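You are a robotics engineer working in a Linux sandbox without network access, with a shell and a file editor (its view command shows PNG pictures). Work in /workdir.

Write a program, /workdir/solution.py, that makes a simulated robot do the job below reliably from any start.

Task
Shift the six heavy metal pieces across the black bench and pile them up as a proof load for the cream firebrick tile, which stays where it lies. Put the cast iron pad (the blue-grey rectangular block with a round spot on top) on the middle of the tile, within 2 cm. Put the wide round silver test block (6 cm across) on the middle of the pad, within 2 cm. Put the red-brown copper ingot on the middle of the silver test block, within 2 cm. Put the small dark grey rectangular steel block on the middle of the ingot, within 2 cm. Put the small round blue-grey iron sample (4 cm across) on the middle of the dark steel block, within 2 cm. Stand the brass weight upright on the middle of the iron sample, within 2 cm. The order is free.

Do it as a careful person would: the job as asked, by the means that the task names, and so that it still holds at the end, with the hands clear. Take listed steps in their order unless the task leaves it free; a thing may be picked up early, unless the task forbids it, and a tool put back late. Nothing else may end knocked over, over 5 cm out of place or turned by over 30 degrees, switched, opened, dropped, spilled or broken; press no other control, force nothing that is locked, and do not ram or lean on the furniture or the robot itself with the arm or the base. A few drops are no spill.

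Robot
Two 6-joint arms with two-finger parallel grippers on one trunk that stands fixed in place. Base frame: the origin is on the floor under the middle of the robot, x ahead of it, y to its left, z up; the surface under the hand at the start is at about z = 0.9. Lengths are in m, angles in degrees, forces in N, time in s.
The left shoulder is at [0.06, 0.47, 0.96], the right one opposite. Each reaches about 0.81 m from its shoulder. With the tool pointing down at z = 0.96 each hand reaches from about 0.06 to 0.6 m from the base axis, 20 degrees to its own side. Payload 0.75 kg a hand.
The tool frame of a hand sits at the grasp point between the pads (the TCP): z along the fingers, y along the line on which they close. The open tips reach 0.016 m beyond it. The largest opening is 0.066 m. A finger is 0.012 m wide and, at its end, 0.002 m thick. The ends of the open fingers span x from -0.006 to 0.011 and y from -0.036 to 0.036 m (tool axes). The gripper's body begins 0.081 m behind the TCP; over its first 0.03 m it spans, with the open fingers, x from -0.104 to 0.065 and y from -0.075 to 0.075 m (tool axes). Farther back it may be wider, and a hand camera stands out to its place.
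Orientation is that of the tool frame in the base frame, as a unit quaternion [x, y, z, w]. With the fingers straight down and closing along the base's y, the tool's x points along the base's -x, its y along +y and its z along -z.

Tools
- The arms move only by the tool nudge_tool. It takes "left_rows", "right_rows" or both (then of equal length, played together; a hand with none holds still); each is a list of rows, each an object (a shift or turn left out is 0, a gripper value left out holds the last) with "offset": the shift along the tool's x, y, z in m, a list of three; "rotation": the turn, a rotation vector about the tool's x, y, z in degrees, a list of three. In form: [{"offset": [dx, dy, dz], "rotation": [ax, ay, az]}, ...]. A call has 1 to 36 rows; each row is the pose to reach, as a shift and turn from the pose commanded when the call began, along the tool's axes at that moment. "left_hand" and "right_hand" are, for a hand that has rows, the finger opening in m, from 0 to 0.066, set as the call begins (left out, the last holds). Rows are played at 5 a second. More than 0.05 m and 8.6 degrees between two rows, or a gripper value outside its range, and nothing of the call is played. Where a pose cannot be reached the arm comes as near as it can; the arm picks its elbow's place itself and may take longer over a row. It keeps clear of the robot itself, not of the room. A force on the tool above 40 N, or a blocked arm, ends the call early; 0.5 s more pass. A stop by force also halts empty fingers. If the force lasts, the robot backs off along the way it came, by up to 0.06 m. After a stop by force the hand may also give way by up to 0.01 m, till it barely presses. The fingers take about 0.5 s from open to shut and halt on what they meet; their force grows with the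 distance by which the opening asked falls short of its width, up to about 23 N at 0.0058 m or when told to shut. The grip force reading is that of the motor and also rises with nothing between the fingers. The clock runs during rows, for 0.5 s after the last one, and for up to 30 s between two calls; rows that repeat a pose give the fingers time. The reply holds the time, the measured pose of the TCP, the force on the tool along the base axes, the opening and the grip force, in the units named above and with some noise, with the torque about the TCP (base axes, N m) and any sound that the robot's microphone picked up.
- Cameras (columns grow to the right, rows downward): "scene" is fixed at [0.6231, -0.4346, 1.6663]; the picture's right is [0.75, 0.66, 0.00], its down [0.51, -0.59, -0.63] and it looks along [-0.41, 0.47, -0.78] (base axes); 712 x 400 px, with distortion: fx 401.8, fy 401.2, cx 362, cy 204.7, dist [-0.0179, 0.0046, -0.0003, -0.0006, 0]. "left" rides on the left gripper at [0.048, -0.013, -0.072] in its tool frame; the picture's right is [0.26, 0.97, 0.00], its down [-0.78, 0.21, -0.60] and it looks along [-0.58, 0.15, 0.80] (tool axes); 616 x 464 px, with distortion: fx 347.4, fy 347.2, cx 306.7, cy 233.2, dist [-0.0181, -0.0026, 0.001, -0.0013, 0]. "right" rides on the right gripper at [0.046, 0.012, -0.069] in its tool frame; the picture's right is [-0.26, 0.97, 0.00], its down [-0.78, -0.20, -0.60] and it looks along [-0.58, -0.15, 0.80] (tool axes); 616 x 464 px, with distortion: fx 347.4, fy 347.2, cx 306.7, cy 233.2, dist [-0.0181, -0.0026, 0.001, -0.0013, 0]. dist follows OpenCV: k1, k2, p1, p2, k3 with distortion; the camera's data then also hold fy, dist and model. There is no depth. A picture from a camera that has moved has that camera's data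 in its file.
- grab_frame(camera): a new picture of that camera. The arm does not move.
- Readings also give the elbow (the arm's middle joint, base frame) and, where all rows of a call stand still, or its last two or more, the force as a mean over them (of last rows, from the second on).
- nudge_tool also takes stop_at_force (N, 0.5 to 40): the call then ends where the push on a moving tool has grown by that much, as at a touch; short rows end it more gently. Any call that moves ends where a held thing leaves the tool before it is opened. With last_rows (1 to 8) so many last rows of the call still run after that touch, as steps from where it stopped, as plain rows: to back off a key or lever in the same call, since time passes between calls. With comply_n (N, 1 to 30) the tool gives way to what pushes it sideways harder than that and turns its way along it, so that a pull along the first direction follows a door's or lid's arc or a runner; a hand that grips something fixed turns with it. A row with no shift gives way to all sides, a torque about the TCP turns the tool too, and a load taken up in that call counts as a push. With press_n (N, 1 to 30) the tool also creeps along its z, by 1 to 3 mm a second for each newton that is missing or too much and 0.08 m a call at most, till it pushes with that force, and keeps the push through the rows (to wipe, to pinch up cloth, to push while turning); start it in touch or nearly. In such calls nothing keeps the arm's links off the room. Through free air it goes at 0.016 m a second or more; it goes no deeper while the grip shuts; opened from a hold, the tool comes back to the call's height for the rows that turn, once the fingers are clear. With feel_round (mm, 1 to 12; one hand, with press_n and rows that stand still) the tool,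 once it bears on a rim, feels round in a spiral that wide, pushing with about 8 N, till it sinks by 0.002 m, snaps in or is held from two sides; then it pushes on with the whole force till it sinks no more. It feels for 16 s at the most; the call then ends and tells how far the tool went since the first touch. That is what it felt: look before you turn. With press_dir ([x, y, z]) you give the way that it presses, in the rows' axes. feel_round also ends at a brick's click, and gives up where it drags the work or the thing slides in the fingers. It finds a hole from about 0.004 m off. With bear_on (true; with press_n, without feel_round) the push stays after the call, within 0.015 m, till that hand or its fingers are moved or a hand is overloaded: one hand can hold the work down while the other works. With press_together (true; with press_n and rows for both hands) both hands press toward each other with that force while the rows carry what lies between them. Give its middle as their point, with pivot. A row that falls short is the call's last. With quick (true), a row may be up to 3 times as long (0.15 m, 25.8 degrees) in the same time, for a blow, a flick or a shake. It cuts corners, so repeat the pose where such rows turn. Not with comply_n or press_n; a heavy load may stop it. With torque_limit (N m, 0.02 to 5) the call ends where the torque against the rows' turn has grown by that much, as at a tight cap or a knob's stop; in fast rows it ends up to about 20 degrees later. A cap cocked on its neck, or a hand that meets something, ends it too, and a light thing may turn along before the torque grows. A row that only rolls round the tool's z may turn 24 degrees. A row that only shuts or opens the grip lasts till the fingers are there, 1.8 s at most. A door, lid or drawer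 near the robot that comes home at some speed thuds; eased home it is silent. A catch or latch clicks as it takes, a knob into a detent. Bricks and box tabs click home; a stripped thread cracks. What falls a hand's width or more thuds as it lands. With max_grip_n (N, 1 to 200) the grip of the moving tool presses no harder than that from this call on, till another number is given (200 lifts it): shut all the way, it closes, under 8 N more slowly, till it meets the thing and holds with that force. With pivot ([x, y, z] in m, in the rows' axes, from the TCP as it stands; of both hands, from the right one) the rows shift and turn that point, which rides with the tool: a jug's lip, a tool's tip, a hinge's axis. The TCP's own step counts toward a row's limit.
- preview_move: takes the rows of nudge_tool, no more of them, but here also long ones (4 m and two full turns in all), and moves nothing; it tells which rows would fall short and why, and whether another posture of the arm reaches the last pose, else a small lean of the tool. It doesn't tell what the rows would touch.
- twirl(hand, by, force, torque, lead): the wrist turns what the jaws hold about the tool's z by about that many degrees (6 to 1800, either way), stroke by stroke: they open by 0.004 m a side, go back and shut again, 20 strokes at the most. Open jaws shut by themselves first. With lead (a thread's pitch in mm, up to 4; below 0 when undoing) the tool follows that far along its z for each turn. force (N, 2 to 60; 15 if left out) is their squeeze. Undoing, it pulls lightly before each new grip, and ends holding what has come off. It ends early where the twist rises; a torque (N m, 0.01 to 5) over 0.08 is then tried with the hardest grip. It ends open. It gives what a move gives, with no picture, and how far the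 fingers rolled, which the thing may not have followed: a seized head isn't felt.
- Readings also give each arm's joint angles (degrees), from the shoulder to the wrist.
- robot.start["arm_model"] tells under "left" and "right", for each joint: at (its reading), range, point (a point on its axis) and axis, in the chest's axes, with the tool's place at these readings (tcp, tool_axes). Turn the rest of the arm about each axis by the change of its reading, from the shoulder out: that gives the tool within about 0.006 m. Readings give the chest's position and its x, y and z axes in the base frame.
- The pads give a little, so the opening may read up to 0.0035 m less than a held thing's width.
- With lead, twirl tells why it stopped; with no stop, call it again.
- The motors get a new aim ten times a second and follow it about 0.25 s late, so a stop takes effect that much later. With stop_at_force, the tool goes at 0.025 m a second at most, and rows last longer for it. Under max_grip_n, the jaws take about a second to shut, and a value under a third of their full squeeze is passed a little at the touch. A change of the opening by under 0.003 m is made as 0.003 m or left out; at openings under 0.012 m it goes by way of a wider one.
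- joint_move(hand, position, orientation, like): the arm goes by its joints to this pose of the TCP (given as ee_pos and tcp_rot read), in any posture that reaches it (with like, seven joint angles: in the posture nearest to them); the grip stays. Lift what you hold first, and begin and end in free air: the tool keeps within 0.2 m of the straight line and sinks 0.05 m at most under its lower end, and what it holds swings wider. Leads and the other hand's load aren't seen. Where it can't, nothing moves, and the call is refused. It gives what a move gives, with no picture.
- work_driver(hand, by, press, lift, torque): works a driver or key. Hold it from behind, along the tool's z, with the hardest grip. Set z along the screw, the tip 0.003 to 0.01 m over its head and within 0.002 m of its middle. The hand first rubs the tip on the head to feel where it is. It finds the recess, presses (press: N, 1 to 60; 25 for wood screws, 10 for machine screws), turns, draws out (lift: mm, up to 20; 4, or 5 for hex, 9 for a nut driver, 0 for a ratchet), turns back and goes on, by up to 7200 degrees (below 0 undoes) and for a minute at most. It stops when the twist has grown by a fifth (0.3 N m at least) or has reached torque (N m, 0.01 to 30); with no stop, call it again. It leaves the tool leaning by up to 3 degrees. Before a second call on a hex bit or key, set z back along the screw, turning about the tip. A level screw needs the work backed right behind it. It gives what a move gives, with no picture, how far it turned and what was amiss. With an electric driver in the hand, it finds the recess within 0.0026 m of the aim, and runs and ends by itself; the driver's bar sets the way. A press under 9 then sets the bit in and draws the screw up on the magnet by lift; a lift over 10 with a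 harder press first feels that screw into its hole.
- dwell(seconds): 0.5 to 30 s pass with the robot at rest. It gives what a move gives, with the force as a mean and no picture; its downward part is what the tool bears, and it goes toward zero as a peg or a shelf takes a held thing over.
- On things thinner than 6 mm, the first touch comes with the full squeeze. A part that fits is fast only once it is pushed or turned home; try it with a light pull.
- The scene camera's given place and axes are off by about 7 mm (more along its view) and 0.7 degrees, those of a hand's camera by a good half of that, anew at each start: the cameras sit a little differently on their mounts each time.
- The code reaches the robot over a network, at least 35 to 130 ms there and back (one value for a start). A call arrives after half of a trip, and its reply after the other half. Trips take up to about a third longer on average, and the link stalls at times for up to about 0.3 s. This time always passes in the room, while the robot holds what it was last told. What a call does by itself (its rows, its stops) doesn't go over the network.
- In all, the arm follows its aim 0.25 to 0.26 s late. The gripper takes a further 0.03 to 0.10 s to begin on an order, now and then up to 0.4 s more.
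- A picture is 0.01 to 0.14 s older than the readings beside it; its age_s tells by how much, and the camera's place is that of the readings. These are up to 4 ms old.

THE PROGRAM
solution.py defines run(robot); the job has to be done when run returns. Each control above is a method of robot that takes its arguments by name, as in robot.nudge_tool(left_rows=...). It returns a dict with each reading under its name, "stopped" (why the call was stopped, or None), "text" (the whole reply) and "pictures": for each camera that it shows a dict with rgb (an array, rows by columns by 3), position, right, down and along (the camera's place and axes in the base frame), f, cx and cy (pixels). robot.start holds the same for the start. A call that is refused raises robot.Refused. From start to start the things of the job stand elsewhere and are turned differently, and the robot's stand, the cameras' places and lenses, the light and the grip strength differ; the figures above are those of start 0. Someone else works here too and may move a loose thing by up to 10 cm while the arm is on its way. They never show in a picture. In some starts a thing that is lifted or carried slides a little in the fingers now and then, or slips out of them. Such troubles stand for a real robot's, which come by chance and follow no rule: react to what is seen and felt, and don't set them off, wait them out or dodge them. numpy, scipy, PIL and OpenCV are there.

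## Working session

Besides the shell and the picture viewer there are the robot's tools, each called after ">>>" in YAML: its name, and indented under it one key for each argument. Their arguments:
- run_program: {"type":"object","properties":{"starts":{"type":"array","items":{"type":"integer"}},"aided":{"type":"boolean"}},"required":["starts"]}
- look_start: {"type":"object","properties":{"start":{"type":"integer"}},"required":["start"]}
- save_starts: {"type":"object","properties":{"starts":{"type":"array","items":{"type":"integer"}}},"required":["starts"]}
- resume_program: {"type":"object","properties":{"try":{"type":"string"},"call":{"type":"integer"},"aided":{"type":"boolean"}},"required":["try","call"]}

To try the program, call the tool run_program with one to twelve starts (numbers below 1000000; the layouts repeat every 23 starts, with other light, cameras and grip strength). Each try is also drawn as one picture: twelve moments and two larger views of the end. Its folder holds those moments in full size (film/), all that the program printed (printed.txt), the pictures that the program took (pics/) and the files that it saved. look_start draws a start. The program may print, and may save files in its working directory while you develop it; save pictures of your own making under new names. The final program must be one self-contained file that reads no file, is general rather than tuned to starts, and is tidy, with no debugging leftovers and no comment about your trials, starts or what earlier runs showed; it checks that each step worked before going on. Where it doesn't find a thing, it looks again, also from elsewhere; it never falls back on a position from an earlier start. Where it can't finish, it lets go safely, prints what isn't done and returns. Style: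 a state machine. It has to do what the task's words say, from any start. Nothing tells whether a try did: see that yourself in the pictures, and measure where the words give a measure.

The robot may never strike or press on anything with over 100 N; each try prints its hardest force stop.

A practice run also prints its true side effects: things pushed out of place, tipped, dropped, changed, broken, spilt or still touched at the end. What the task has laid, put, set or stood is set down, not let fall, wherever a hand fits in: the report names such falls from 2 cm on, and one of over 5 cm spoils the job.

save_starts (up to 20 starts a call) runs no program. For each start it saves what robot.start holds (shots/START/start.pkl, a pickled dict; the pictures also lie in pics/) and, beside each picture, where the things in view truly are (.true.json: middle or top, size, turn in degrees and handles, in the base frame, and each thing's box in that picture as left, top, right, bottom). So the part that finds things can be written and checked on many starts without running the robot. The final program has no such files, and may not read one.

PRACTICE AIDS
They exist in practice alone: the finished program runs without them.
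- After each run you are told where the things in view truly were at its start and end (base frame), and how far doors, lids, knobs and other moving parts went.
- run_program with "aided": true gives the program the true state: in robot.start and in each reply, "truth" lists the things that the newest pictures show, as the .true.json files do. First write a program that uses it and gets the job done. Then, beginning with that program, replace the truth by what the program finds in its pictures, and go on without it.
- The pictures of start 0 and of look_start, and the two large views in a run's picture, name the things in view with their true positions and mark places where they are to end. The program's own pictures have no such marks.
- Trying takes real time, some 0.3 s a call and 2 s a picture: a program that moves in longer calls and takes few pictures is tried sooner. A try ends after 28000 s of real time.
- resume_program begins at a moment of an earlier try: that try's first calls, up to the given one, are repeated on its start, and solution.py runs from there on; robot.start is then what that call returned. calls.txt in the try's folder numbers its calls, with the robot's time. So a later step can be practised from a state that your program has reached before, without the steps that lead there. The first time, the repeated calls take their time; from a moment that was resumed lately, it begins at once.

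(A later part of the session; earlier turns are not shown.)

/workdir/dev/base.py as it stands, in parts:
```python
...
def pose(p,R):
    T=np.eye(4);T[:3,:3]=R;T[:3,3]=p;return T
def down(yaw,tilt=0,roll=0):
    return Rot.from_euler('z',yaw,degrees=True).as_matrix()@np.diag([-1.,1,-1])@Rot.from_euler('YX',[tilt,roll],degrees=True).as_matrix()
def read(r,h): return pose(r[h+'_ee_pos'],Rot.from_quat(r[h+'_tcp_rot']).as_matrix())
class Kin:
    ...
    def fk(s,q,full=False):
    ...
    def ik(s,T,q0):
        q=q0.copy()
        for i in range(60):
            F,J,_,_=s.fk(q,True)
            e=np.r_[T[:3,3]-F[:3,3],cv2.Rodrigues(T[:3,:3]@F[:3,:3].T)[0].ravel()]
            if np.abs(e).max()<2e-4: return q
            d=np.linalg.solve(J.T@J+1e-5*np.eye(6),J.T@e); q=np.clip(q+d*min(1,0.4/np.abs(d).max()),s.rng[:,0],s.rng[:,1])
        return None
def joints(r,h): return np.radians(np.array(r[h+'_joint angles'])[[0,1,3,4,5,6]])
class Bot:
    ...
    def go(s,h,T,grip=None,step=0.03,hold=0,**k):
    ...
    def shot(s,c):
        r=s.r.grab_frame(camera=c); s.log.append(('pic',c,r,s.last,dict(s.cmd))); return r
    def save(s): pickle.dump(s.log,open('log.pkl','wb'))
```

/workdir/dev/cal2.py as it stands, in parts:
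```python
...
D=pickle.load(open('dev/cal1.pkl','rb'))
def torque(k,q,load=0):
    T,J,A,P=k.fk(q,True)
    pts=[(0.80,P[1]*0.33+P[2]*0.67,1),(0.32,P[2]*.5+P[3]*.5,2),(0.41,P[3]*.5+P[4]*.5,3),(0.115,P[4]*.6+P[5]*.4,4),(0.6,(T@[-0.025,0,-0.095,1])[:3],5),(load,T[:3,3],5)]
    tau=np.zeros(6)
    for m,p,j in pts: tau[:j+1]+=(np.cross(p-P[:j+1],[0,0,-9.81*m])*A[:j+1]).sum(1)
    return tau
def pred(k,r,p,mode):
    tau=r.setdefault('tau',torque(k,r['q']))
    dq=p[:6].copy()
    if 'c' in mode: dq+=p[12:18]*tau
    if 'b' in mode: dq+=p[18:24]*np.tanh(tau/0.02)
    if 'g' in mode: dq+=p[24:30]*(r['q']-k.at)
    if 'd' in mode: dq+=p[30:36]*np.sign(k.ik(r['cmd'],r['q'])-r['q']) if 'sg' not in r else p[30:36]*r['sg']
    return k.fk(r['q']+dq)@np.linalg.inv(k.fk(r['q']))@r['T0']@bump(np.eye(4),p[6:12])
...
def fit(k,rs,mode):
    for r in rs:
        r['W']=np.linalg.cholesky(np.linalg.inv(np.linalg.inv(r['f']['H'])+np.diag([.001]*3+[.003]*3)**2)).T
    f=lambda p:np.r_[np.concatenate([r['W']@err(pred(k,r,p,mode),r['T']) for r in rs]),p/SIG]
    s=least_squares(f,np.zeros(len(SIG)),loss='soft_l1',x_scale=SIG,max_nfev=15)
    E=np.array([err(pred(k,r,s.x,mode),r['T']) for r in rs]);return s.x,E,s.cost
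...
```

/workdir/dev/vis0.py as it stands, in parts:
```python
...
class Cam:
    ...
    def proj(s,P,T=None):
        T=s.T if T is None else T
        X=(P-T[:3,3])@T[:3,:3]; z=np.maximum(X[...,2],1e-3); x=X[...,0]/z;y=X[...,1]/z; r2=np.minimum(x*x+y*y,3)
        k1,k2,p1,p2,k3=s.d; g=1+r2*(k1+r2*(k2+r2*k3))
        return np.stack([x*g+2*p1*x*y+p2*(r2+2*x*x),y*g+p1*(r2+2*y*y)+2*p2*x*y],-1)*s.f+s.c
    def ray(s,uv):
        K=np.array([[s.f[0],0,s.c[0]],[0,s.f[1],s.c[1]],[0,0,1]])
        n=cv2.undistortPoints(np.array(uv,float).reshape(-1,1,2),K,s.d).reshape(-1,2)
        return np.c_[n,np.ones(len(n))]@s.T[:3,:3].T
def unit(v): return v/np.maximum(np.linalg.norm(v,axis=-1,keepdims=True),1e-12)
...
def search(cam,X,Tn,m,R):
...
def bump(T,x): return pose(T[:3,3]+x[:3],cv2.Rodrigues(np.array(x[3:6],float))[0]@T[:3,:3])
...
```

View /workdir/dev/m1.png

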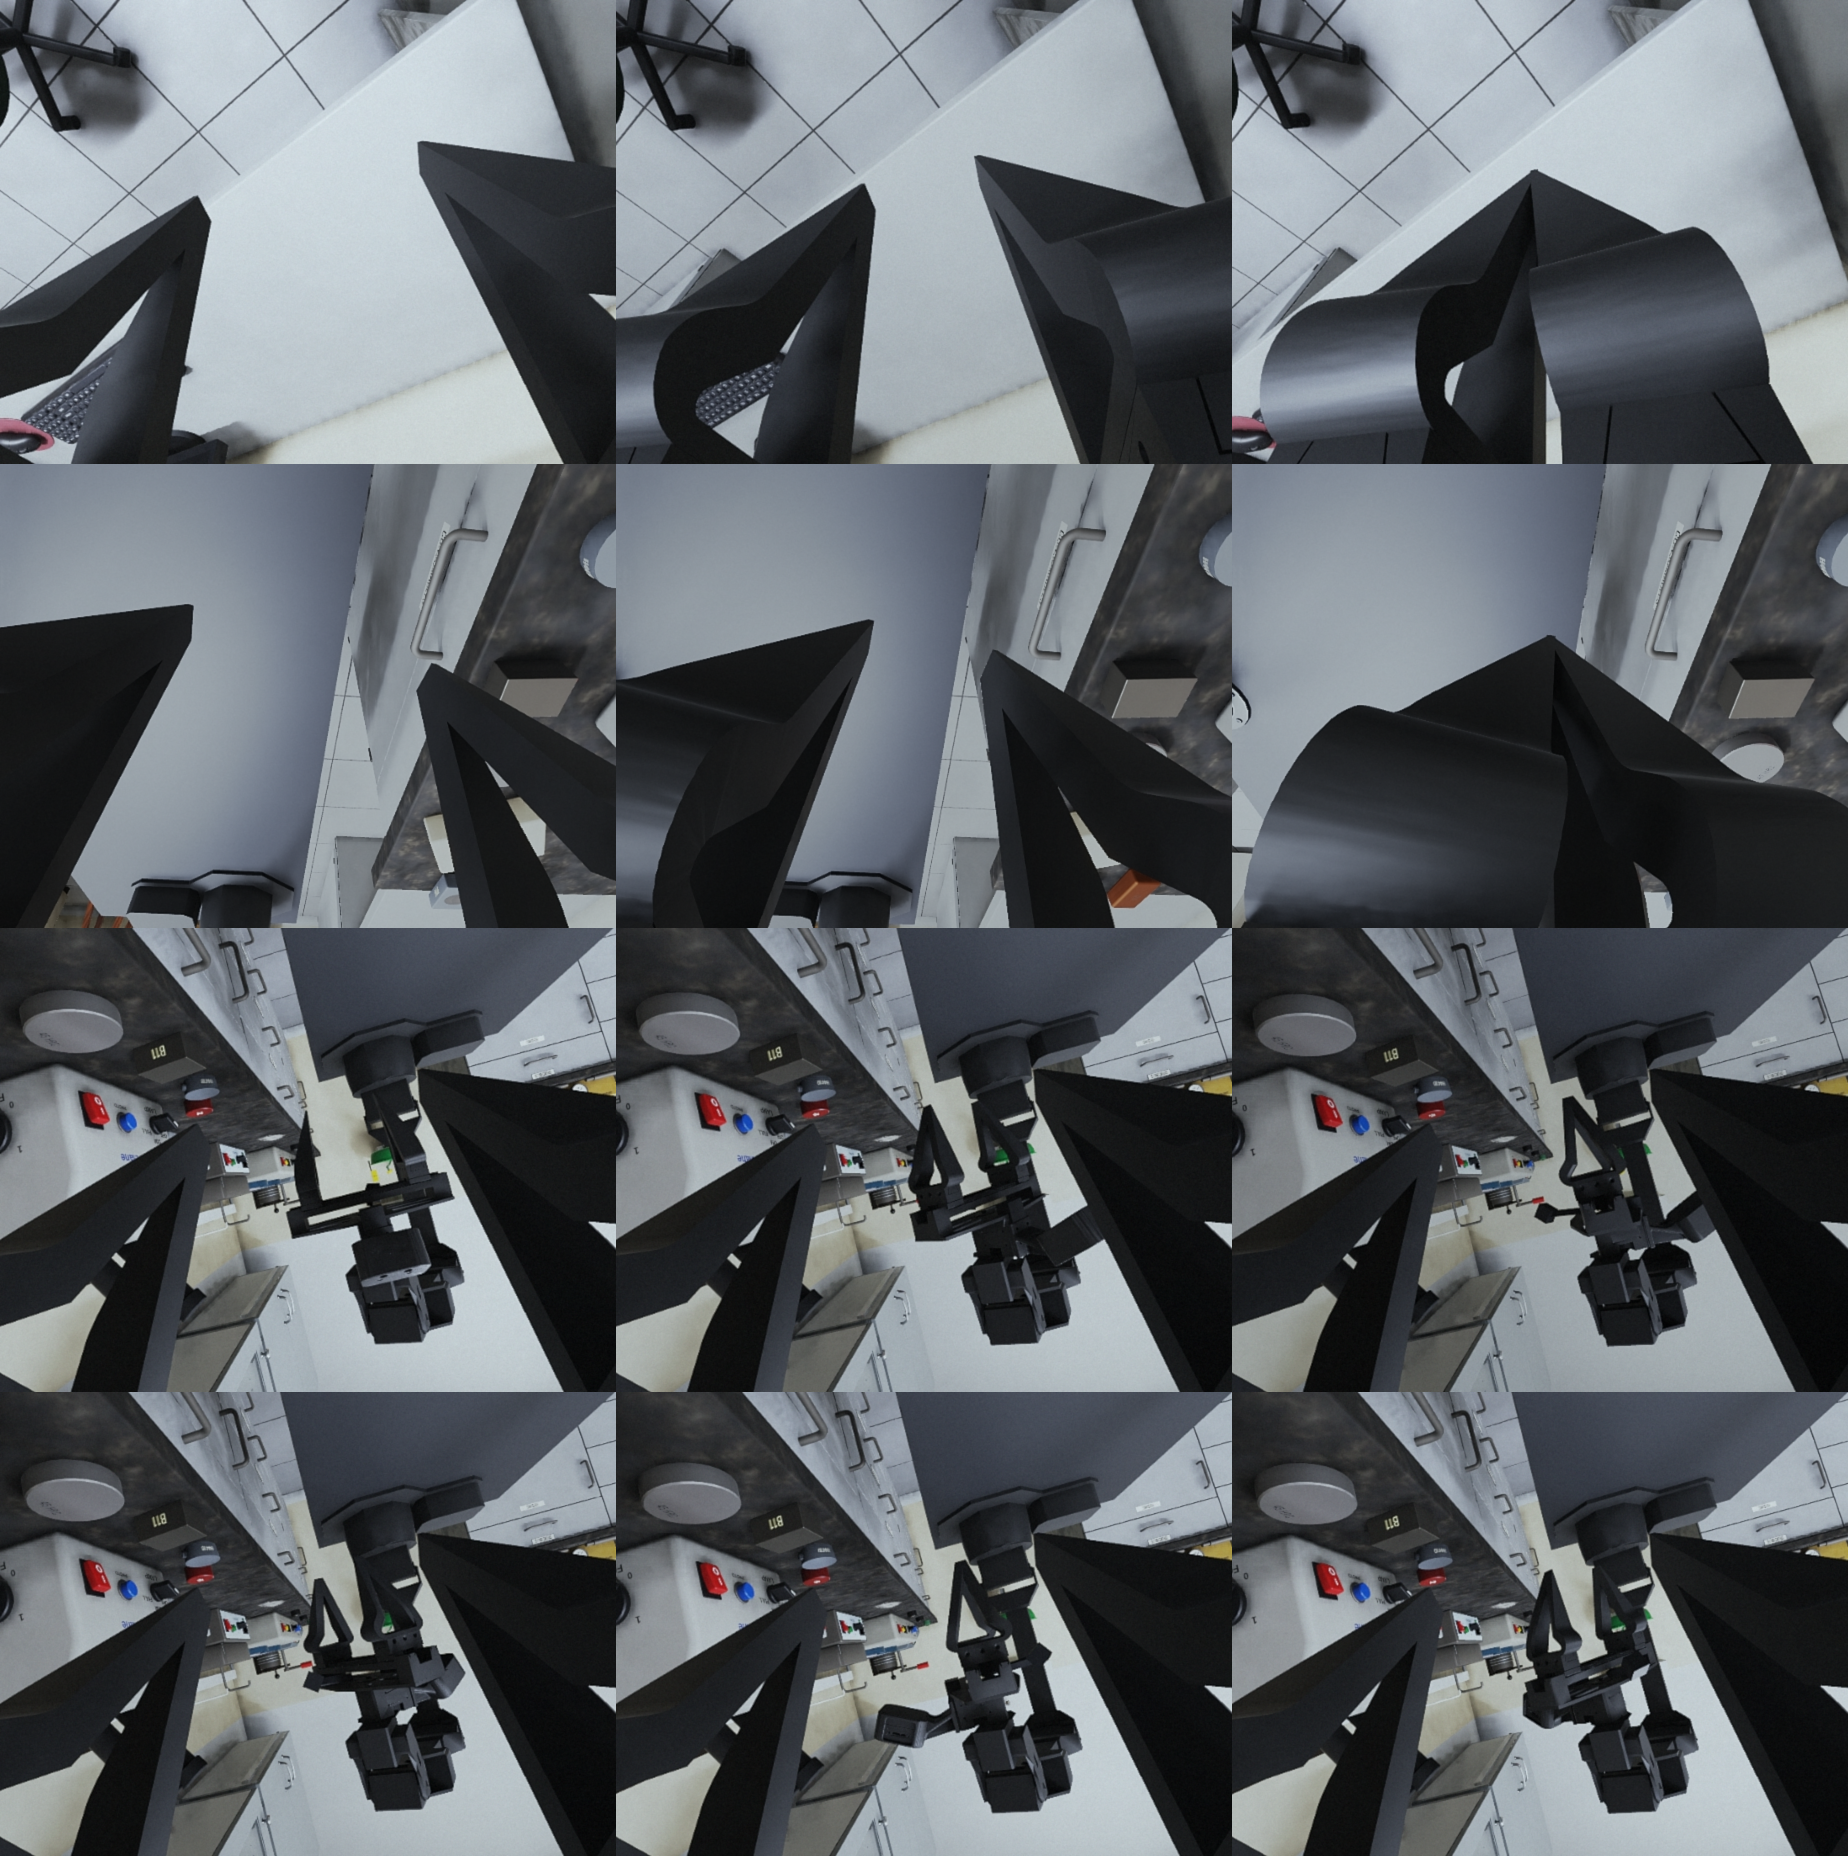

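View /workdir/dev/m2.png

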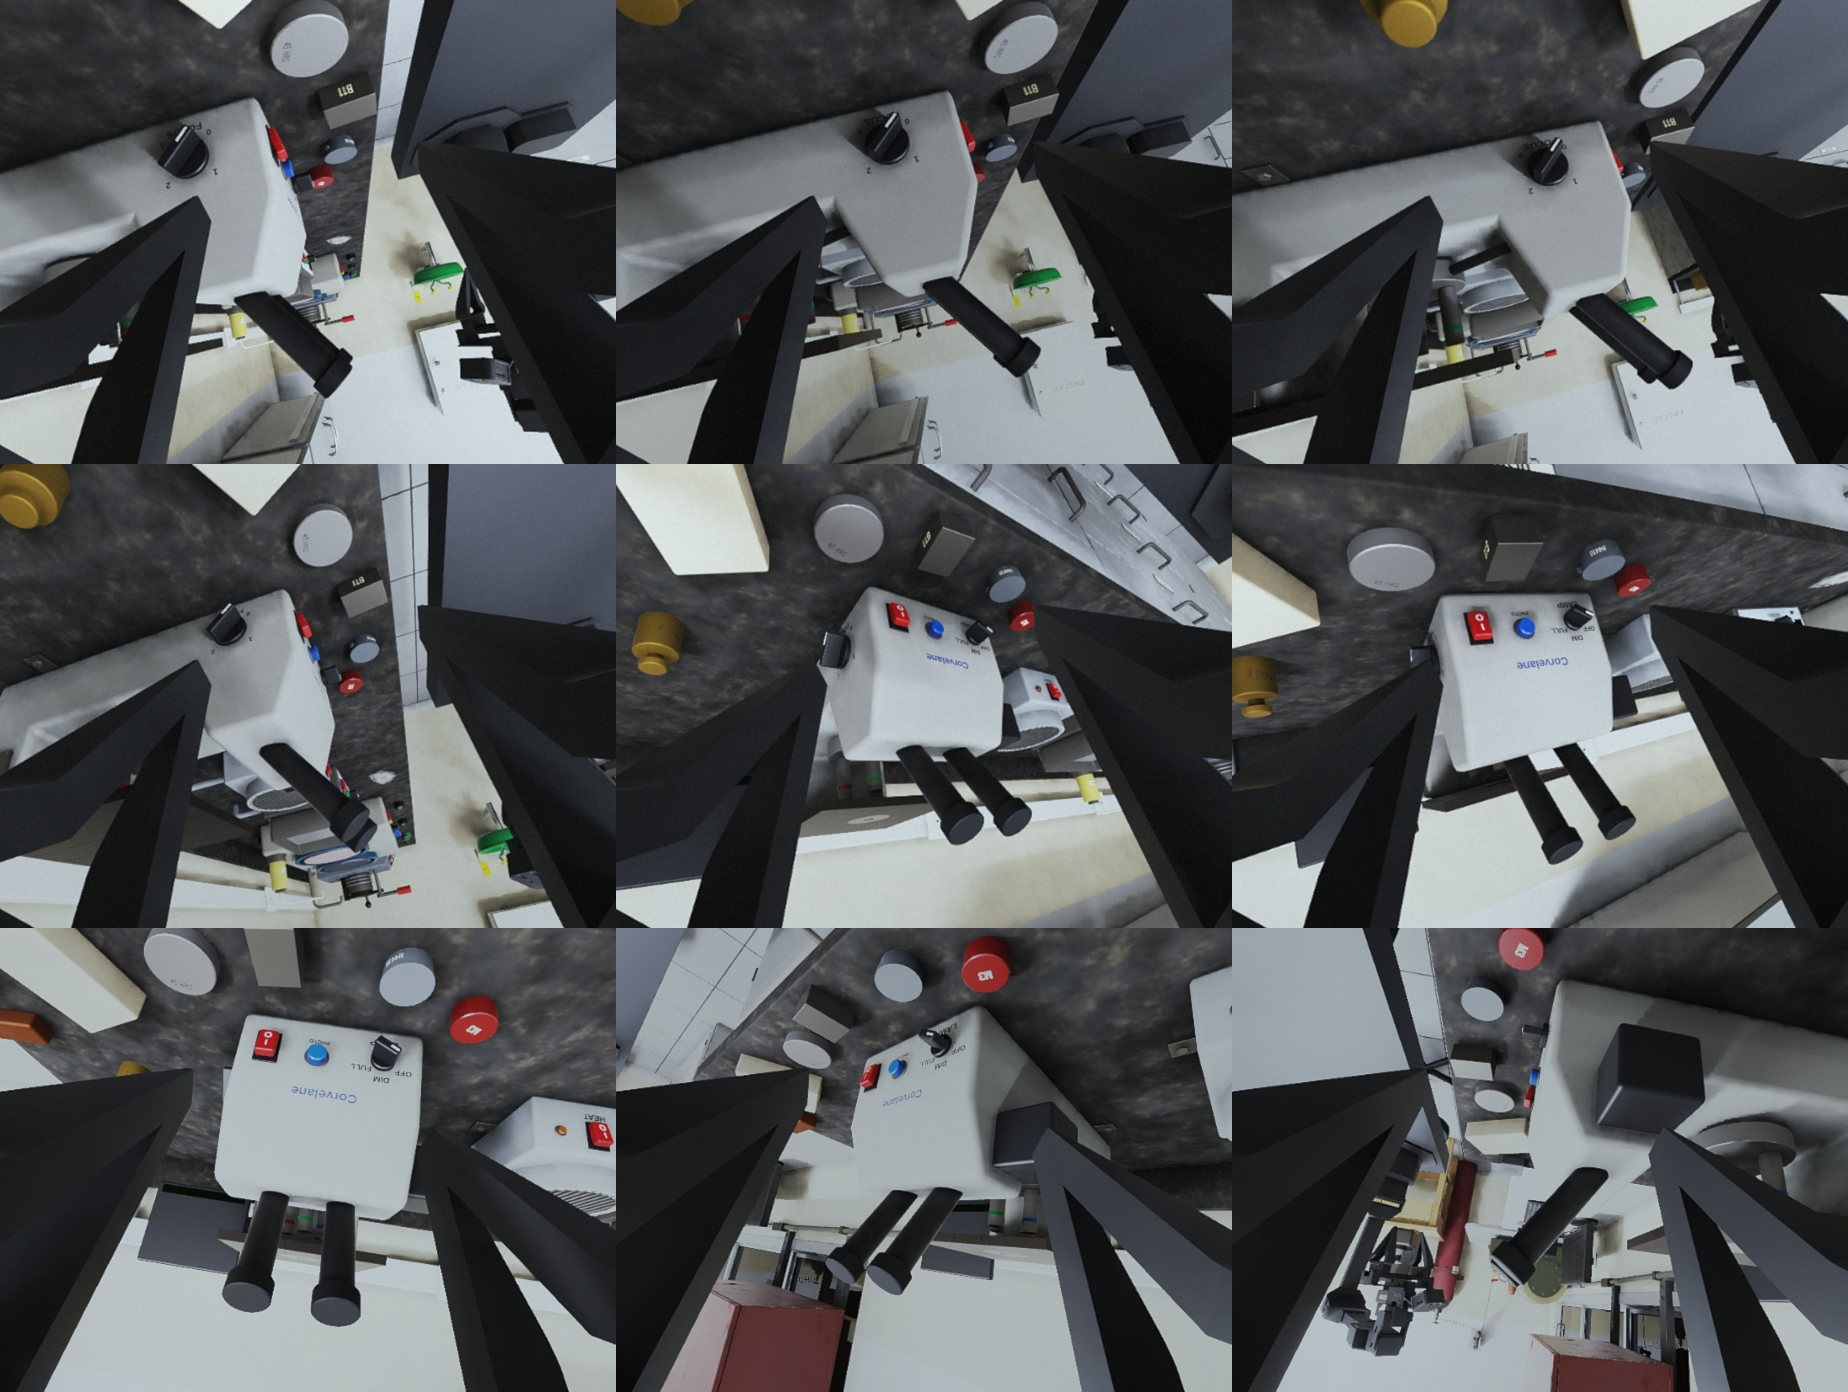

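```bash
cd /workdir; cat > dev/tri.py <<'E'
import sys; sys.path.insert(0,'dev')
from cal2 import *
st,res=D['004_start4'];P={};K={}
for h in('right','left'):
    K[h]=Kin(st,h);g=[r for r in res if r['h']==h and r['f']['frac']>0.7 and r['f']['n']>150 and len(r['f']['objs'])>=3]
    P[h]=fit(K[h],g,'c')[0]
log=pickle.load(open('runs/005_start4/log.pkl','rb'));C=[]
for e in log:
    if e[0]=='pic':
        h=e[1];c=Cam(e[2]['pictures'][h]);c.T=pred(K[h],dict(q=joints(e[3],h),T0=c.T0),P[h],'c');c.h=h;c.rd=e[3]
        c.tools={a:K[a].fk(joints(e[3],a)+P[a][:6]+P[a][12:18]*torque(K[a],joints(e[3],a))) for a in K}
        C.append(c)
pickle.dump((C,P),open('dev/c5.pkl','wb'))
E
python3 dev/tri.py; cat > dev/tri2.py <<'E'
import sys; sys.path.insert(0,'dev')
from vis0 import *
np.set_printoptions(suppress=True,linewidth=200,precision=4)
C,P=pickle.load(open('dev/c5.pkl','rb'))
def tri(obs):
    A=0;b=0
    for i,uv in obs:
        d=unit(C[i].ray(uv)[0]);M=np.eye(3)-np.outer(d,d);A=A+M;b=b+M@C[i].T[:3,3]
    X=np.linalg.solve(A,b);return X-[0.39,0.16,0.9],[np.round(np.linalg.norm(C[i].proj(X)-uv),1) for i,uv in obs]
def pl(i,uv,ax,v):
    d=C[i].ray(uv)[0];o=C[i].T[:3,3];return o+d*(v-o[ax])/d[ax]-[0.39,0.16,0.9]
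if __name__=='__main__':
  for i,pts in((20,[(332,92),(360,180),(346,272),(274,288),(216,200)]),(21,[(368,121),(398,190),(388,292),(312,312),(268,217)])):
    print([pl(i,p,1,0.072)[[0,2]] for p in pts])
  print('eye1',tri([(23,(346,362)),(24,(328,385)),(25,(248,370)),(26,(224,337))]))
  print('eye2',tri([(23,(399,355)),(24,(385,361)),(25,(336,383)),(26,(269,349))]))
  print('eye axis',[pl(20,p,1,0.13) for p in[(320,283),(415,364)]])
  print('blue',tri([(23,(318,166)),(24,(294,165)),(25,(316,128)),(26,(279,139))]))
  print('box',[pl(27,p,1,0.30) for p in[(372,175),(388,98),(466,108),(471,172)]], tri([(26,(460,205)),(27,(388,98))]))
  for i in(0,2,4,6,8,10):
    c=C[i];M=np.linalg.inv(c.tools[c.h])@c.T;print(i,c.rd[c.h+'_grip_width'],M[:3,3],M[:3,2])
E
python3 dev/tri2.py; python3 - <<'E'
import sys; sys.path.insert(0,'/workdir/dev')
from tri2 import *
ims=[]
for i,b in((0,(170,180,230,240)),(0,(395,125,455,185)),(2,(215,170,275,230)),(2,(340,145,400,205)),(4,(272,160,332,220))):
    im=C[i].rgb[b[1]:b[3],b[0]:b[2],::-1];im=(255*(im/255.)**0.6).astype(np.uint8);ims.append(cv2.resize(im,None,fx=6,fy=6,interpolation=cv2.INTER_CUBIC))
a=np.hstack(ims)
ims=[]
for i,b in((12,(270,160,470,420)),(14,(280,160,480,420)),(17,(240,160,440,420))):
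    im=C[i].rgb[b[1]:b[3],b[0]:b[2],::-1];im=(255*(im/255.)**0.5).astype(np.uint8);ims.append(cv2.resize(im,None,fx=3,fy=3,interpolation=cv2.INTER_CUBIC)[::-1,::-1])
cv2.imwrite('/workdir/dev/m1.png',np.vstack([a,np.hstack(ims)]))
E
```

```text
[array([0.0073, 0.0081]), array([0.0042, 0.1006]), array([0.0357, 0.1765]), array([0.0965, 0.1762]), array([0.1321, 0.089 ])]
[array([0.0132, 0.0187]), array([0.0054, 0.0994]), array([0.0421, 0.1911]), array([0.1102, 0.1941]), array([0.1316, 0.1024])]
eye1 (array([-0.0072, -0.0326,  0.259 ]), [np.float64(0.7), np.float64(0.9), np.float64(3.8), np.float64(2.4)])
eye2 (array([-0.0075,  0.0325,  0.2588]), [np.float64(0.6), np.float64(1.5), np.float64(1.7), np.float64(0.8)])
eye axis [array([ 0.0583, -0.03  ,  0.1749]), array([-0.0109, -0.03  ,  0.2673])]
blue (array([-0.0044, -0.0136,  0.0474]), [np.float64(2.1), np.float64(1.6), np.float64(1.2), np.float64(2.3)])
box [array([0.0329, 0.14  , 0.1665]), array([0.0417, 0.14  , 0.1026]), array([0.0994, 0.14  , 0.0973]), array([0.0992, 0.14  , 0.1508])] (array([0.0313, 0.1692, 0.1359]), [np.float64(3.8), np.float64(4.9)])
0 0.0661 [ 0.0522  0.0124 -0.0766] [-0.5768 -0.1578  0.8015]
2 0.0329 [ 0.052   0.0124 -0.0765] [-0.5755 -0.1584  0.8023]
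4 0.0 [ 0.0522  0.0124 -0.0767] [-0.5771 -0.1583  0.8012]
6 0.0661 [ 0.0479 -0.014  -0.0701] [-0.5769  0.1512  0.8027]
8 0.0329 [ 0.0481 -0.014  -0.0701] [-0.5762  0.1506  0.8033]
10 0.0 [ 0.048  -0.0142 -0.0702] [-0.5759  0.1495  0.8037]
```

View /workdir/dev/m1.png

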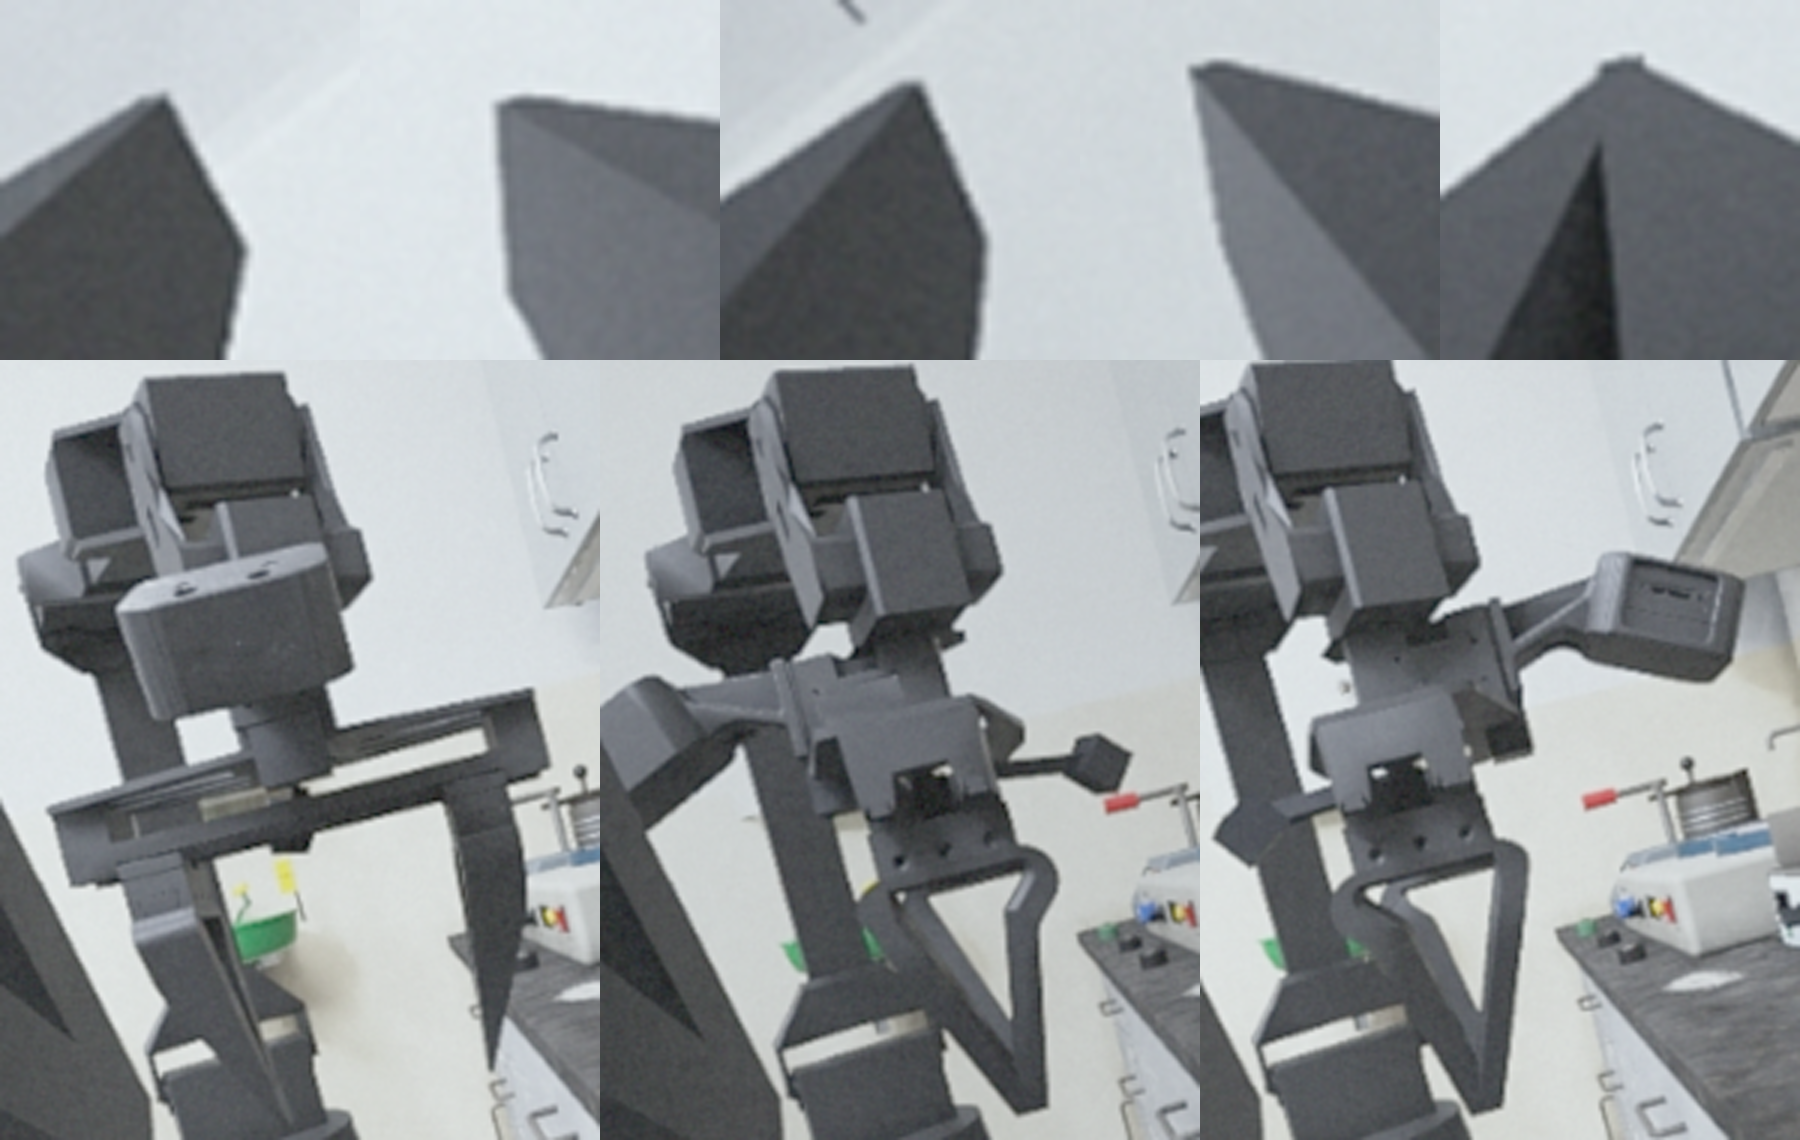

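```bash
cd /workdir; cat > dev/fing.py <<'E'
import sys; sys.path.insert(0,'dev')
from vis0 import *
np.set_printoptions(suppress=True,linewidth=200,precision=4)
C,P=pickle.load(open('dev/c5.pkl','rb'))
M={h:np.linalg.inv(C[i].tools[h])@C[i].T for h,i in(('right',0),('left',6))}
def tri(obs):
    A=0;b=0
    for i,sg,uv in obs:
        c=C[i];c.T=M[c.h];d=unit(c.ray(uv)[0])*[1,sg,1];o=c.T[:3,3]*[1,sg,1]-[0,c.rd[c.h+'_grip_width']/2,0];Q=np.eye(3)-np.outer(d,d);A=A+Q;b=b+Q@o
    return np.linalg.solve(A,b)
near=tri([(0,-1,(197.1,195.4)),(0,1,(417.4,141.8)),(2,-1,(247.9,183.4)),(2,1,(357.9,155.9))])
far=tri([(0,-1,(210.4,221.6)),(0,1,(419.6,173.8)),(2,-1,(258.9,210.1)),(2,1,(363.3,185.4))])
print(near,far)
def line(obs,zs):
    N=[];d=[]
    for i,sg,a,b in obs:
        c=C[i];c.T=M[c.h];r=c.ray([a,b])*[1,sg,1];o=c.T[:3,3]*[1,sg,1]-[0,c.rd[c.h+'_grip_width']/2,0];n=unit(np.cross(*r));N.append(n);d.append(n@o)
    N=np.array(N);d=np.array(d)
    return [np.r_[np.linalg.lstsq(N[:,:2],d-N[:,2]*z,rcond=None)[0],z] for z in zs]
E2=line([(0,-1,(210.4,221.6),(165,463)),(0,1,(419.6,173.8),(561,463)),(2,-1,(258.9,210.1),(234,463)),(2,1,(363.3,185.4),(470,463))],[0.012,-0.035]);print(E2)
E3=line([(0,-1,(194,196),(0,310)),(0,1,(421,141),(615,169)),(2,-1,(245,184),(60,305)),(2,1,(362,155),(570,208))],[0.012,-0.02]);print(E3)
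# joint edge fit
V=[(C[i],C[i].h,C[i].rd[C[i].h+'_grip_width']) for i in(0,1,2,6,7,8)];M0=[];idx=[]
for h in('right','left'): M0.append(M[h])
idx=[0,0,0,1,1,1]
from cal2 import D
for run,(st,res) in D.items():
    for h in('right','left'):
        rs=[r for r in res if r['h']==h];M0.append(np.linalg.inv(rs[0]['tool'])@rs[0]['T0'])
nom={}
for h in('right','left'):
    L=[]
    for s in range(40):
        d=pickle.load(open(f'shots/{s}/start.pkl','rb'));c=Cam(d['pictures'][h]);X=np.linalg.inv(read(d,h))@c.T;L.append(np.r_[X[:3,3],Rot.from_matrix(X[:3,:3]).as_rotvec(degrees=True),c.f[0],c.c])
    print(h,np.mean(L,0),np.std(L,0))
pickle.dump((near,far,E2,E3),open('dev/f0.pkl','wb'))
E
python3 dev/fing.py
```

```text
[ 0.0114 -0.0014  0.0095] [ 0.0024 -0.0016  0.009 ]
[array([ 0.0035, -0.0019,  0.012 ]), array([-0.0147,  0.0033, -0.035 ])]
[array([ 0.0106, -0.0008,  0.012 ]), array([ 0.0172,  0.0127, -0.02  ])]
right [  0.0482   0.0128  -0.0716 -25.6829 -33.4142 100.7896 347.4    306.7    233.2   ] [0.0012 0.0013 0.0007 0.0736 0.0732 0.0508 0.     0.     0.    ]
left [  0.0483  -0.0128  -0.0726 -31.1625 -23.9907  72.4331 347.4    306.7    233.2   ] [0.0002 0.0002 0.0002 0.0655 0.0691 0.0651 0.     0.     0.    ]
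```

```bash
cd /workdir; cat > dev/fing2.py <<'E'
import sys; sys.path.insert(0,'dev')
from vis0 import *
np.set_printoptions(suppress=True,linewidth=200,precision=4)
# finger outline for the +y finger, y from the middle at full opening
def lines(p):
    near=p[0:3];far=p[3:6];up=np.r_[p[6:8],-0.03];o0=np.r_[p[8:10],0.014];o1=np.r_[p[10:12],-0.012]
    X=[];T=[]
    for a,b,n,lo in((near,far,8,.15),(far,up,24,.04),(o0,o1,20,.05)):
        for sg in(1,-1):
            u=np.linspace(lo,1-lo,n)[:,None];X.append((a+(b-a)*u)*[1,sg,1]);T.append(np.tile(unit(b-a)*[1,sg,1],(n,1)))
    return np.vstack(X),np.vstack(T)
p0=np.array([.0092,.0334,.015,-.0003,.0333,.0145,-.0168,.038,.0095,.0348,.0145,.046])
def omap(img):
    gx=cv2.Sobel(img,-1,1,0)/8;gy=cv2.Sobel(img,-1,0,1)/8;M=[]
    for a in np.arange(8)*np.pi/8:
        g=np.linalg.norm(gx*np.cos(a)+gy*np.sin(a),axis=2);o=np.linalg.norm(-gx*np.sin(a)+gy*np.cos(a),axis=2)
        v=np.clip((g-1.5*o-2)/8,0,1).astype(np.float32);M.append(np.pad(cv2.GaussianBlur(v,(0,0),2),1))
    return np.array(M)
V=[]
for s in range(40):
    d=pickle.load(open(f'shots/{s}/start.pkl','rb'))
    for h in('right','left'):
        c=Cam(d['pictures'][h]);c.T0=np.linalg.inv(read(d,h))@c.T;c.T=c.T0;c.h=h;c.s=s;c.w=d[h+'_grip_width'];V.append(c)
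X,Tn=lines(p0);g=np.arange(-.009,.0091,.00075);G=np.stack(np.meshgrid(g,g,np.arange(-.024,.0241,.0015)),-1).reshape(-1,3)
for c in V:
    M=omap(c.img);uv=c.proj(X);t=unit(c.proj(X+1e-3*Tn)-uv);ob=np.round(np.arctan2(t[:,0],-t[:,1])/np.pi*8).astype(int)%8
    u=np.round(c.proj(X[None]-(G@c.T0[:3,:3].T)[:,None])).astype(int)+1
    sc=M[ob,np.clip(u[...,1],0,465),np.clip(u[...,0],0,617)].mean(1);c.x=np.r_[G[sc.argmax()],0,0,0];c.sc=sc.max()
p=p0.copy();S=np.array([.003,.003,.008,.007,.007,.007])
for R in(8,5,3,2,2):
    X,Tn=lines(p);A=np.eye(12)/.003**2;b=A@(p0-p);keep=[]
    for c in V:
        c.T=c.T0@bump(np.eye(4),c.x);uv,n,off,w=search(c,X,Tn,np.cross(Tn,X-c.T[:3,3]),R)
        Jx=np.stack([((c.proj(X,c.T0@bump(np.eye(4),c.x+1e-5*e))-uv)*n).sum(1)/1e-5 for e in np.eye(6)],1)
        Jp=np.stack([((c.proj(lines(p+1e-5*e)[0])-uv)*n).sum(1)/1e-5 for e in np.eye(12)],1);d=np.zeros(6)
        for it in range(5):
            ww=w/(1+((off-Jx@d)/(0.35*R))**2)**2;H=Jx.T@(Jx*ww[:,None])+np.diag(S**-2.);gq=Jx.T@(ww*off)-c.x/S**2;d=np.linalg.solve(H,gq)
        B=Jp.T@(Jx*ww[:,None]);A+=Jp.T@(Jp*ww[:,None])-B@np.linalg.solve(H,B.T);b+=Jp.T@(ww*off)-B@d;keep.append((H,gq,B));c.in_=(abs(off-Jx@d)<0.7)[w>.5].mean();c.n=(w>.5).sum()
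    dp=np.linalg.solve(A,b);p+=dp
    for c,(H,gq,B) in zip(V,keep):c.x=c.x+np.linalg.solve(H,gq-B.T@dp)
print(p,np.sqrt(np.diag(np.linalg.inv(A))))
for h in('right','left'):
    x=np.array([c.x for c in V if c.h==h]);print(h,x.mean(0),x.std(0),np.abs(x).max(0))
print([(c.s,c.h[0],(c.x[:3]*1e3).round(1)) for c in V if c.s in(0,4,6)])
print(np.sort([round(c.in_,2) for c in V])[:12],np.sort([c.n for c in V])[:12],np.sort([round(float(c.sc),2) for c in V])[:12],set(c.w for c in V))
E
python3 dev/fing2.py
```

```text
[ 0.0093  0.0312  0.013  -0.      0.031   0.0128 -0.0153  0.0352  0.0088  0.0331  0.0141  0.0441] [0.003  0.0005 0.0012 0.0007 0.0005 0.0012 0.0011 0.0006 0.0005 0.001  0.0005 0.001 ]
right [ 0.      0.0003  0.0009 -0.0001 -0.0006  0.0004] [0.0025 0.0028 0.0044 0.0028 0.0035 0.0035] [0.0062 0.0074 0.0112 0.0055 0.0097 0.0089]
left [ 0.0006 -0.0002  0.0007  0.0003 -0.     -0.0013] [0.0028 0.0022 0.0055 0.004  0.0035 0.0041] [0.0068 0.0045 0.0178 0.0094 0.0078 0.0095]
[(0, 'r', array([ -1.5,  -0.1, -11.2])), (0, 'l', array([ 2.7,  1.6, 10.1])), (4, 'r', array([-0.7,  0.5, -1.5])), (4, 'l', array([ 0.1,  1.8, -6.7])), (6, 'r', array([ 0.1, -1.1, -4. ])), (6, 'l', array([-1.1, -2.6,  1.3]))]
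[0.73 0.75 0.76 0.77 0.8  0.82 0.91 0.93 0.94 0.94 0.95 0.95] [34 45 54 60 63 63 64 64 67 68 68 69] [0.24 0.29 0.29 0.29 0.3  0.32 0.32 0.32 0.32 0.33 0.33 0.34] {0.0659, 0.066, 0.0661}
```

```bash
cd /workdir; cat > dev/ex3.py <<'E'
def run(robot):
    b=Bot(robot)
    b.go('left',pose([0.2,0.3,1.12],down(0)))
    h='right'
    b.go(h,pose([0.36,-0.09,1.0],down(117)),hold=2)
    b.go(h,pose([0.36,-0.09,0.965],down(117)),hold=2); b.shot(h)
    def step(d,shot=True,**k):
        X=b.cmd[h].copy();X[:3,3]+=d;r=b.go(h,X,**k);q=joints(r,h)
        print(d,X[2,3].round(4),r[h+'_ee_pos'],np.degrees(b.kin[h].ik(X,q)-q).round(1),r[h+'_ft_force'],r[h+'_grip_width'],r[h+'_grasp_force'])
        if shot:b.shot(h)
    for i in range(12): step([0,0,-0.004])
    step([0,0,0.1],False)
    # grip the pad, lift it, put it back
    b.go(h,pose([0.382,-0.245,1.0],down(90)),hold=2); b.shot(h)
    step([0,0,-.05],hold=2);step([0,0,-.025],hold=2);step([0,0,-.012],hold=2)
    step([0,0,0],grip=0.0,hold=5)
    for i in range(6): step([0,0,0.005])
    step([0,0,0.05],hold=2);step([0,0.04,0.03],hold=2);step([0,-0.04,-0.03],hold=2);step([0,0,-0.045],hold=2)
    for i in range(10): step([0,0,-0.004],shot=False)
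    b.shot(h)
    step([0,0,0],grip=0.066,hold=4)
    step([0,0,0.08])
    b.save()
E
cat dev/base.py dev/ex3.py > solution.py
```

```text
(no output)
```

>>> run_program:
  starts: [4]
  aided: true

```text
start 4: the program ran to its end; ended at 50 s after 74 calls; force stops 0; side effects: none; picture: runs/006_start4/film.png
truly, at the start (base frame, m): cast iron pad middle [0.379, -0.245, 0.91], turned -90.0 degrees; firebrick tile middle [0.355, -0.089, 0.916], turned 27.0 degrees; hardness test block middle [0.336, 0.025, 0.907], turned 75.0 degrees; copper ingot sample middle [0.455, -0.224, 0.911], turned -90.0 degrees; steel block middle [0.308, 0.109, 0.912], turned 6.0 degrees; spark sample middle [0.321, 0.212, 0.909], turned -44.0 degrees; brass weight middle [0.537, -0.108, 0.929], turned -118.0 degrees; metallurgical microscope photo button middle [0.385, 0.148, 0.946], slid to -0.0 (shut 0.0, open 0.004); metallurgical microscope power switch middle [0.385, 0.1, 0.941], turned to -0.0 degrees (shut 0.0, open 24.0); microscope lamp knob middle [0.379, 0.21, 0.94], turned to 0.0 degrees (shut 0.0, open 120.0); focus knob middle [0.46, 0.06, 0.948], turned to 0.0 degrees (shut 0.0, open 270.0); specimen mount middle [0.354, 0.28, 0.91], turned -110.0 degrees; objective turret middle [0.617, 0.158, 1.017], turned to 0.0 degrees (shut 0.0, open 120.0); dishes drawer middle [0.515, 0.12, 0.764], slid to 0.0 (shut 0.0, open 0.44)
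truly, at the end (base frame, m): cast iron pad middle [0.383, -0.246, 0.91], turned -92.0 degrees; firebrick tile middle [0.355, -0.089, 0.916], turned 27.0 degrees; hardness test block middle [0.336, 0.025, 0.907], turned 75.0 degrees; copper ingot sample middle [0.455, -0.224, 0.911], turned -90.0 degrees; steel block middle [0.308, 0.109, 0.912], turned 6.0 degrees; spark sample middle [0.321, 0.212, 0.909], turned -44.0 degrees; brass weight middle [0.537, -0.108, 0.929], turned -118.0 degrees; specimen mount middle [0.354, 0.28, 0.91], turned -110.0 degrees; microscope lamp knob middle [0.379, 0.21, 0.94], turned to 0.0 degrees (shut 0.0, open 120.0); metallurgical microscope photo button middle [0.385, 0.148, 0.946], slid to -0.0 (shut 0.0, open 0.004); focus knob middle [0.46, 0.06, 0.948], turned to 0.0 degrees (shut 0.0, open 270.0); metallurgical microscope power switch middle [0.385, 0.1, 0.941], turned to -0.0 degrees (shut 0.0, open 24.0); dishes drawer middle [0.515, 0.12, 0.764], slid to 0.0 (shut 0.0, open 0.44)
truly, parts that move: metallurgical microscope photo button slides from 0 (shut) to 4 (open) mm: -0 at the start, -0 to -0 on the way, -0 at the end; metallurgical microscope power switch turns from 0 (shut) to 24 (open) degrees: -0 at the start, -0 to -0 on the way, -0 at the end; microscope lamp knob turns from 0 (shut) to 120 (open) degrees: 0 at the start, 0 to 0 on the way, 0 at the end; focus knob turns from 0 (shut) to 270 (open) degrees: 0 at the start, 0 to 0 on the way, 0 at the end; objective turret turns from 0 (shut) to 120 (open) degrees: 0 at the start, 0 to 0 on the way, 0 at the end; dishes drawer slides from 0 (shut) to 440 (open) mm: 0 at the start, 0 to 0 on the way, 0 at the end
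194] [ 0.   0.8  0.2 -0.2 -0.1  0.1] [2.6, 2.1, 6.6] 0.0661 0.0
[0, 0, 0] 0.913 [0.3821, -0.243, 0.9188] [ 0.   0.7  0.2 -0.4 -0.   0.2] [-1.1, -0.7, 6.0] 0.05 33.1
[0, 0, 0.005] 0.918 [0.3807, -0.2443, 0.9188] [ 0.   0.3 -0.2 -0.5  0.1  0.3] [-9.1, -6.1, -3.2] 0.05 33.1
[0, 0, 0.005] 0.923 [0.3782, -0.246, 0.9191] [ 0.  -0.1 -0.6 -0.4  0.   0.3] [-13.8, -8.4, -8.8] 0.05 32.6
[0, 0, 0.005] 0.928 [0.3779, -0.2462, 0.9212] [ 0.  -0.5 -0.7 -0.4  0.   0.3] [-11.4, -6.8, -10.1] 0.05 32.7
[0, 0, 0.005] 0.933 [0.3781, -0.2464, 0.9238] [ 0.  -0.9 -0.7 -0.4  0.2  0.3] [-9.2, -6.2, -11.3] 0.05 32.9
[0, 0, 0.005] 0.938 [0.3779, -0.2464, 0.9267] [ 0.  -1.2 -0.6 -0.4  0.1  0.3] [-7.6, -5.1, -12.1] 0.05 32.3
[0, 0, 0.005] 0.943 [0.3783, -0.2463, 0.9296] [ 0.  -1.5 -0.6 -0.4  0.1  0.3] [-5.1, -2.7, -13.2] 0.05 32.4
[0, 0, 0.05] 0.993 [0.3806, -0.2446, 0.9755] [ 0.  -2.4 -0.3 -0.4 -0.1  0.4] [-0.9, -0.2, -15.2] 0.05 33.2
[0, 0.04, 0.03] 1.023 [0.3804, -0.2076, 1.0209] [ 0.3  0.1 -0.5 -0.3 -0.1  0.4] [-14.8, -13.4, -13.5] 0.05 33.0
[0, -0.04, -0.03] 0.993 [0.3828, -0.243, 0.9794] [ 0.  -2.3  0.6 -0.3 -0.4  0.1] [17.1, 12.5, -2.3] 0.05 32.8
[0, 0, -0.045] 0.948 [0.3823, -0.2439, 0.9489] [ 0.  -0.2  0.5 -0.3 -0.3  0.1] [3.1, 2.7, 2.8] 0.05 32.1
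[0, 0, -0.004] 0.944 [0.3823, -0.2439, 0.9463] [ 0.   0.   0.5 -0.3 -0.4  0.1] [2.5, 2.3, 1.5] 0.05 33.4
[0, 0, -0.004] 0.94 [0.3824, -0.244, 0.9434] [ 0.   0.1  0.6 -0.3 -0.7  0.1] [2.5, 2.1, 2.8] 0.05 32.6
[0, 0, -0.004] 0.936 [0.3826, -0.2438, 0.9389] [ 0.  -0.   0.5 -0.3 -0.5  0.1] [2.9, 1.5, 2.4] 0.05 32.8
[0, 0, -0.004] 0.932 [0.3828, -0.244, 0.935] [ 0.   0.   0.6 -0.3 -0.6  0.1] [1.7, 1.8, 2.6] 0.05 32.8
[0, 0, -0.004] 0.928 [0.3826, -0.2442, 0.9308] [ 0.   0.1  0.5 -0.3 -0.5  0.1] [3.1, 2.6, 2.2] 0.05 33.1
[0, 0, -0.004] 0.924 [0.3824, -0.2444, 0.9268] [ 0.1  0.1  0.4 -0.3 -0.5  0.1] [2.9, 1.9, 2.5] 0.05 32.8
[0, 0, -0.004] 0.92 [0.3827, -0.2439, 0.9228] [ 0.1  0.   0.6 -0.3 -0.6  0.1] [3.6, 1.1, 2.0] 0.05 32.7
[0, 0, -0.004] 0.916 [0.3825, -0.2442, 0.9187] [ 0.   0.1  0.4 -0.3 -0.4  0.1] [3.3, 0.9, 5.7] 0.05 32.3
[0, 0, -0.004] 0.912 [0.383, -0.2438, 0.9184] [ 0.   0.4  0.8 -0.3 -0.9  0.1] [5.4, 2.9, 12.7] 0.05 32.3
[0, 0, -0.004] 0.908 [0.3831, -0.2437, 0.9181] [ 0.   0.8  1.  -0.3 -1.2  0.1] [5.8, 2.7, 20.0] 0.05 32.1
[0, 0, 0] 0.908 [0.3836, -0.2435, 0.916] [ 0.   0.9  0.5 -0.2 -0.3 -0.1] [5.9, 4.0, 15.2] 0.0651 0.1
[0, 0, 0.08] 0.988 [0.3795, -0.2452, 0.9759] [-0.1 -1.1 -1.  -0.3  0.7  0.1] [-1.3, -0.6, -9.7] 0.0658 0.1
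```

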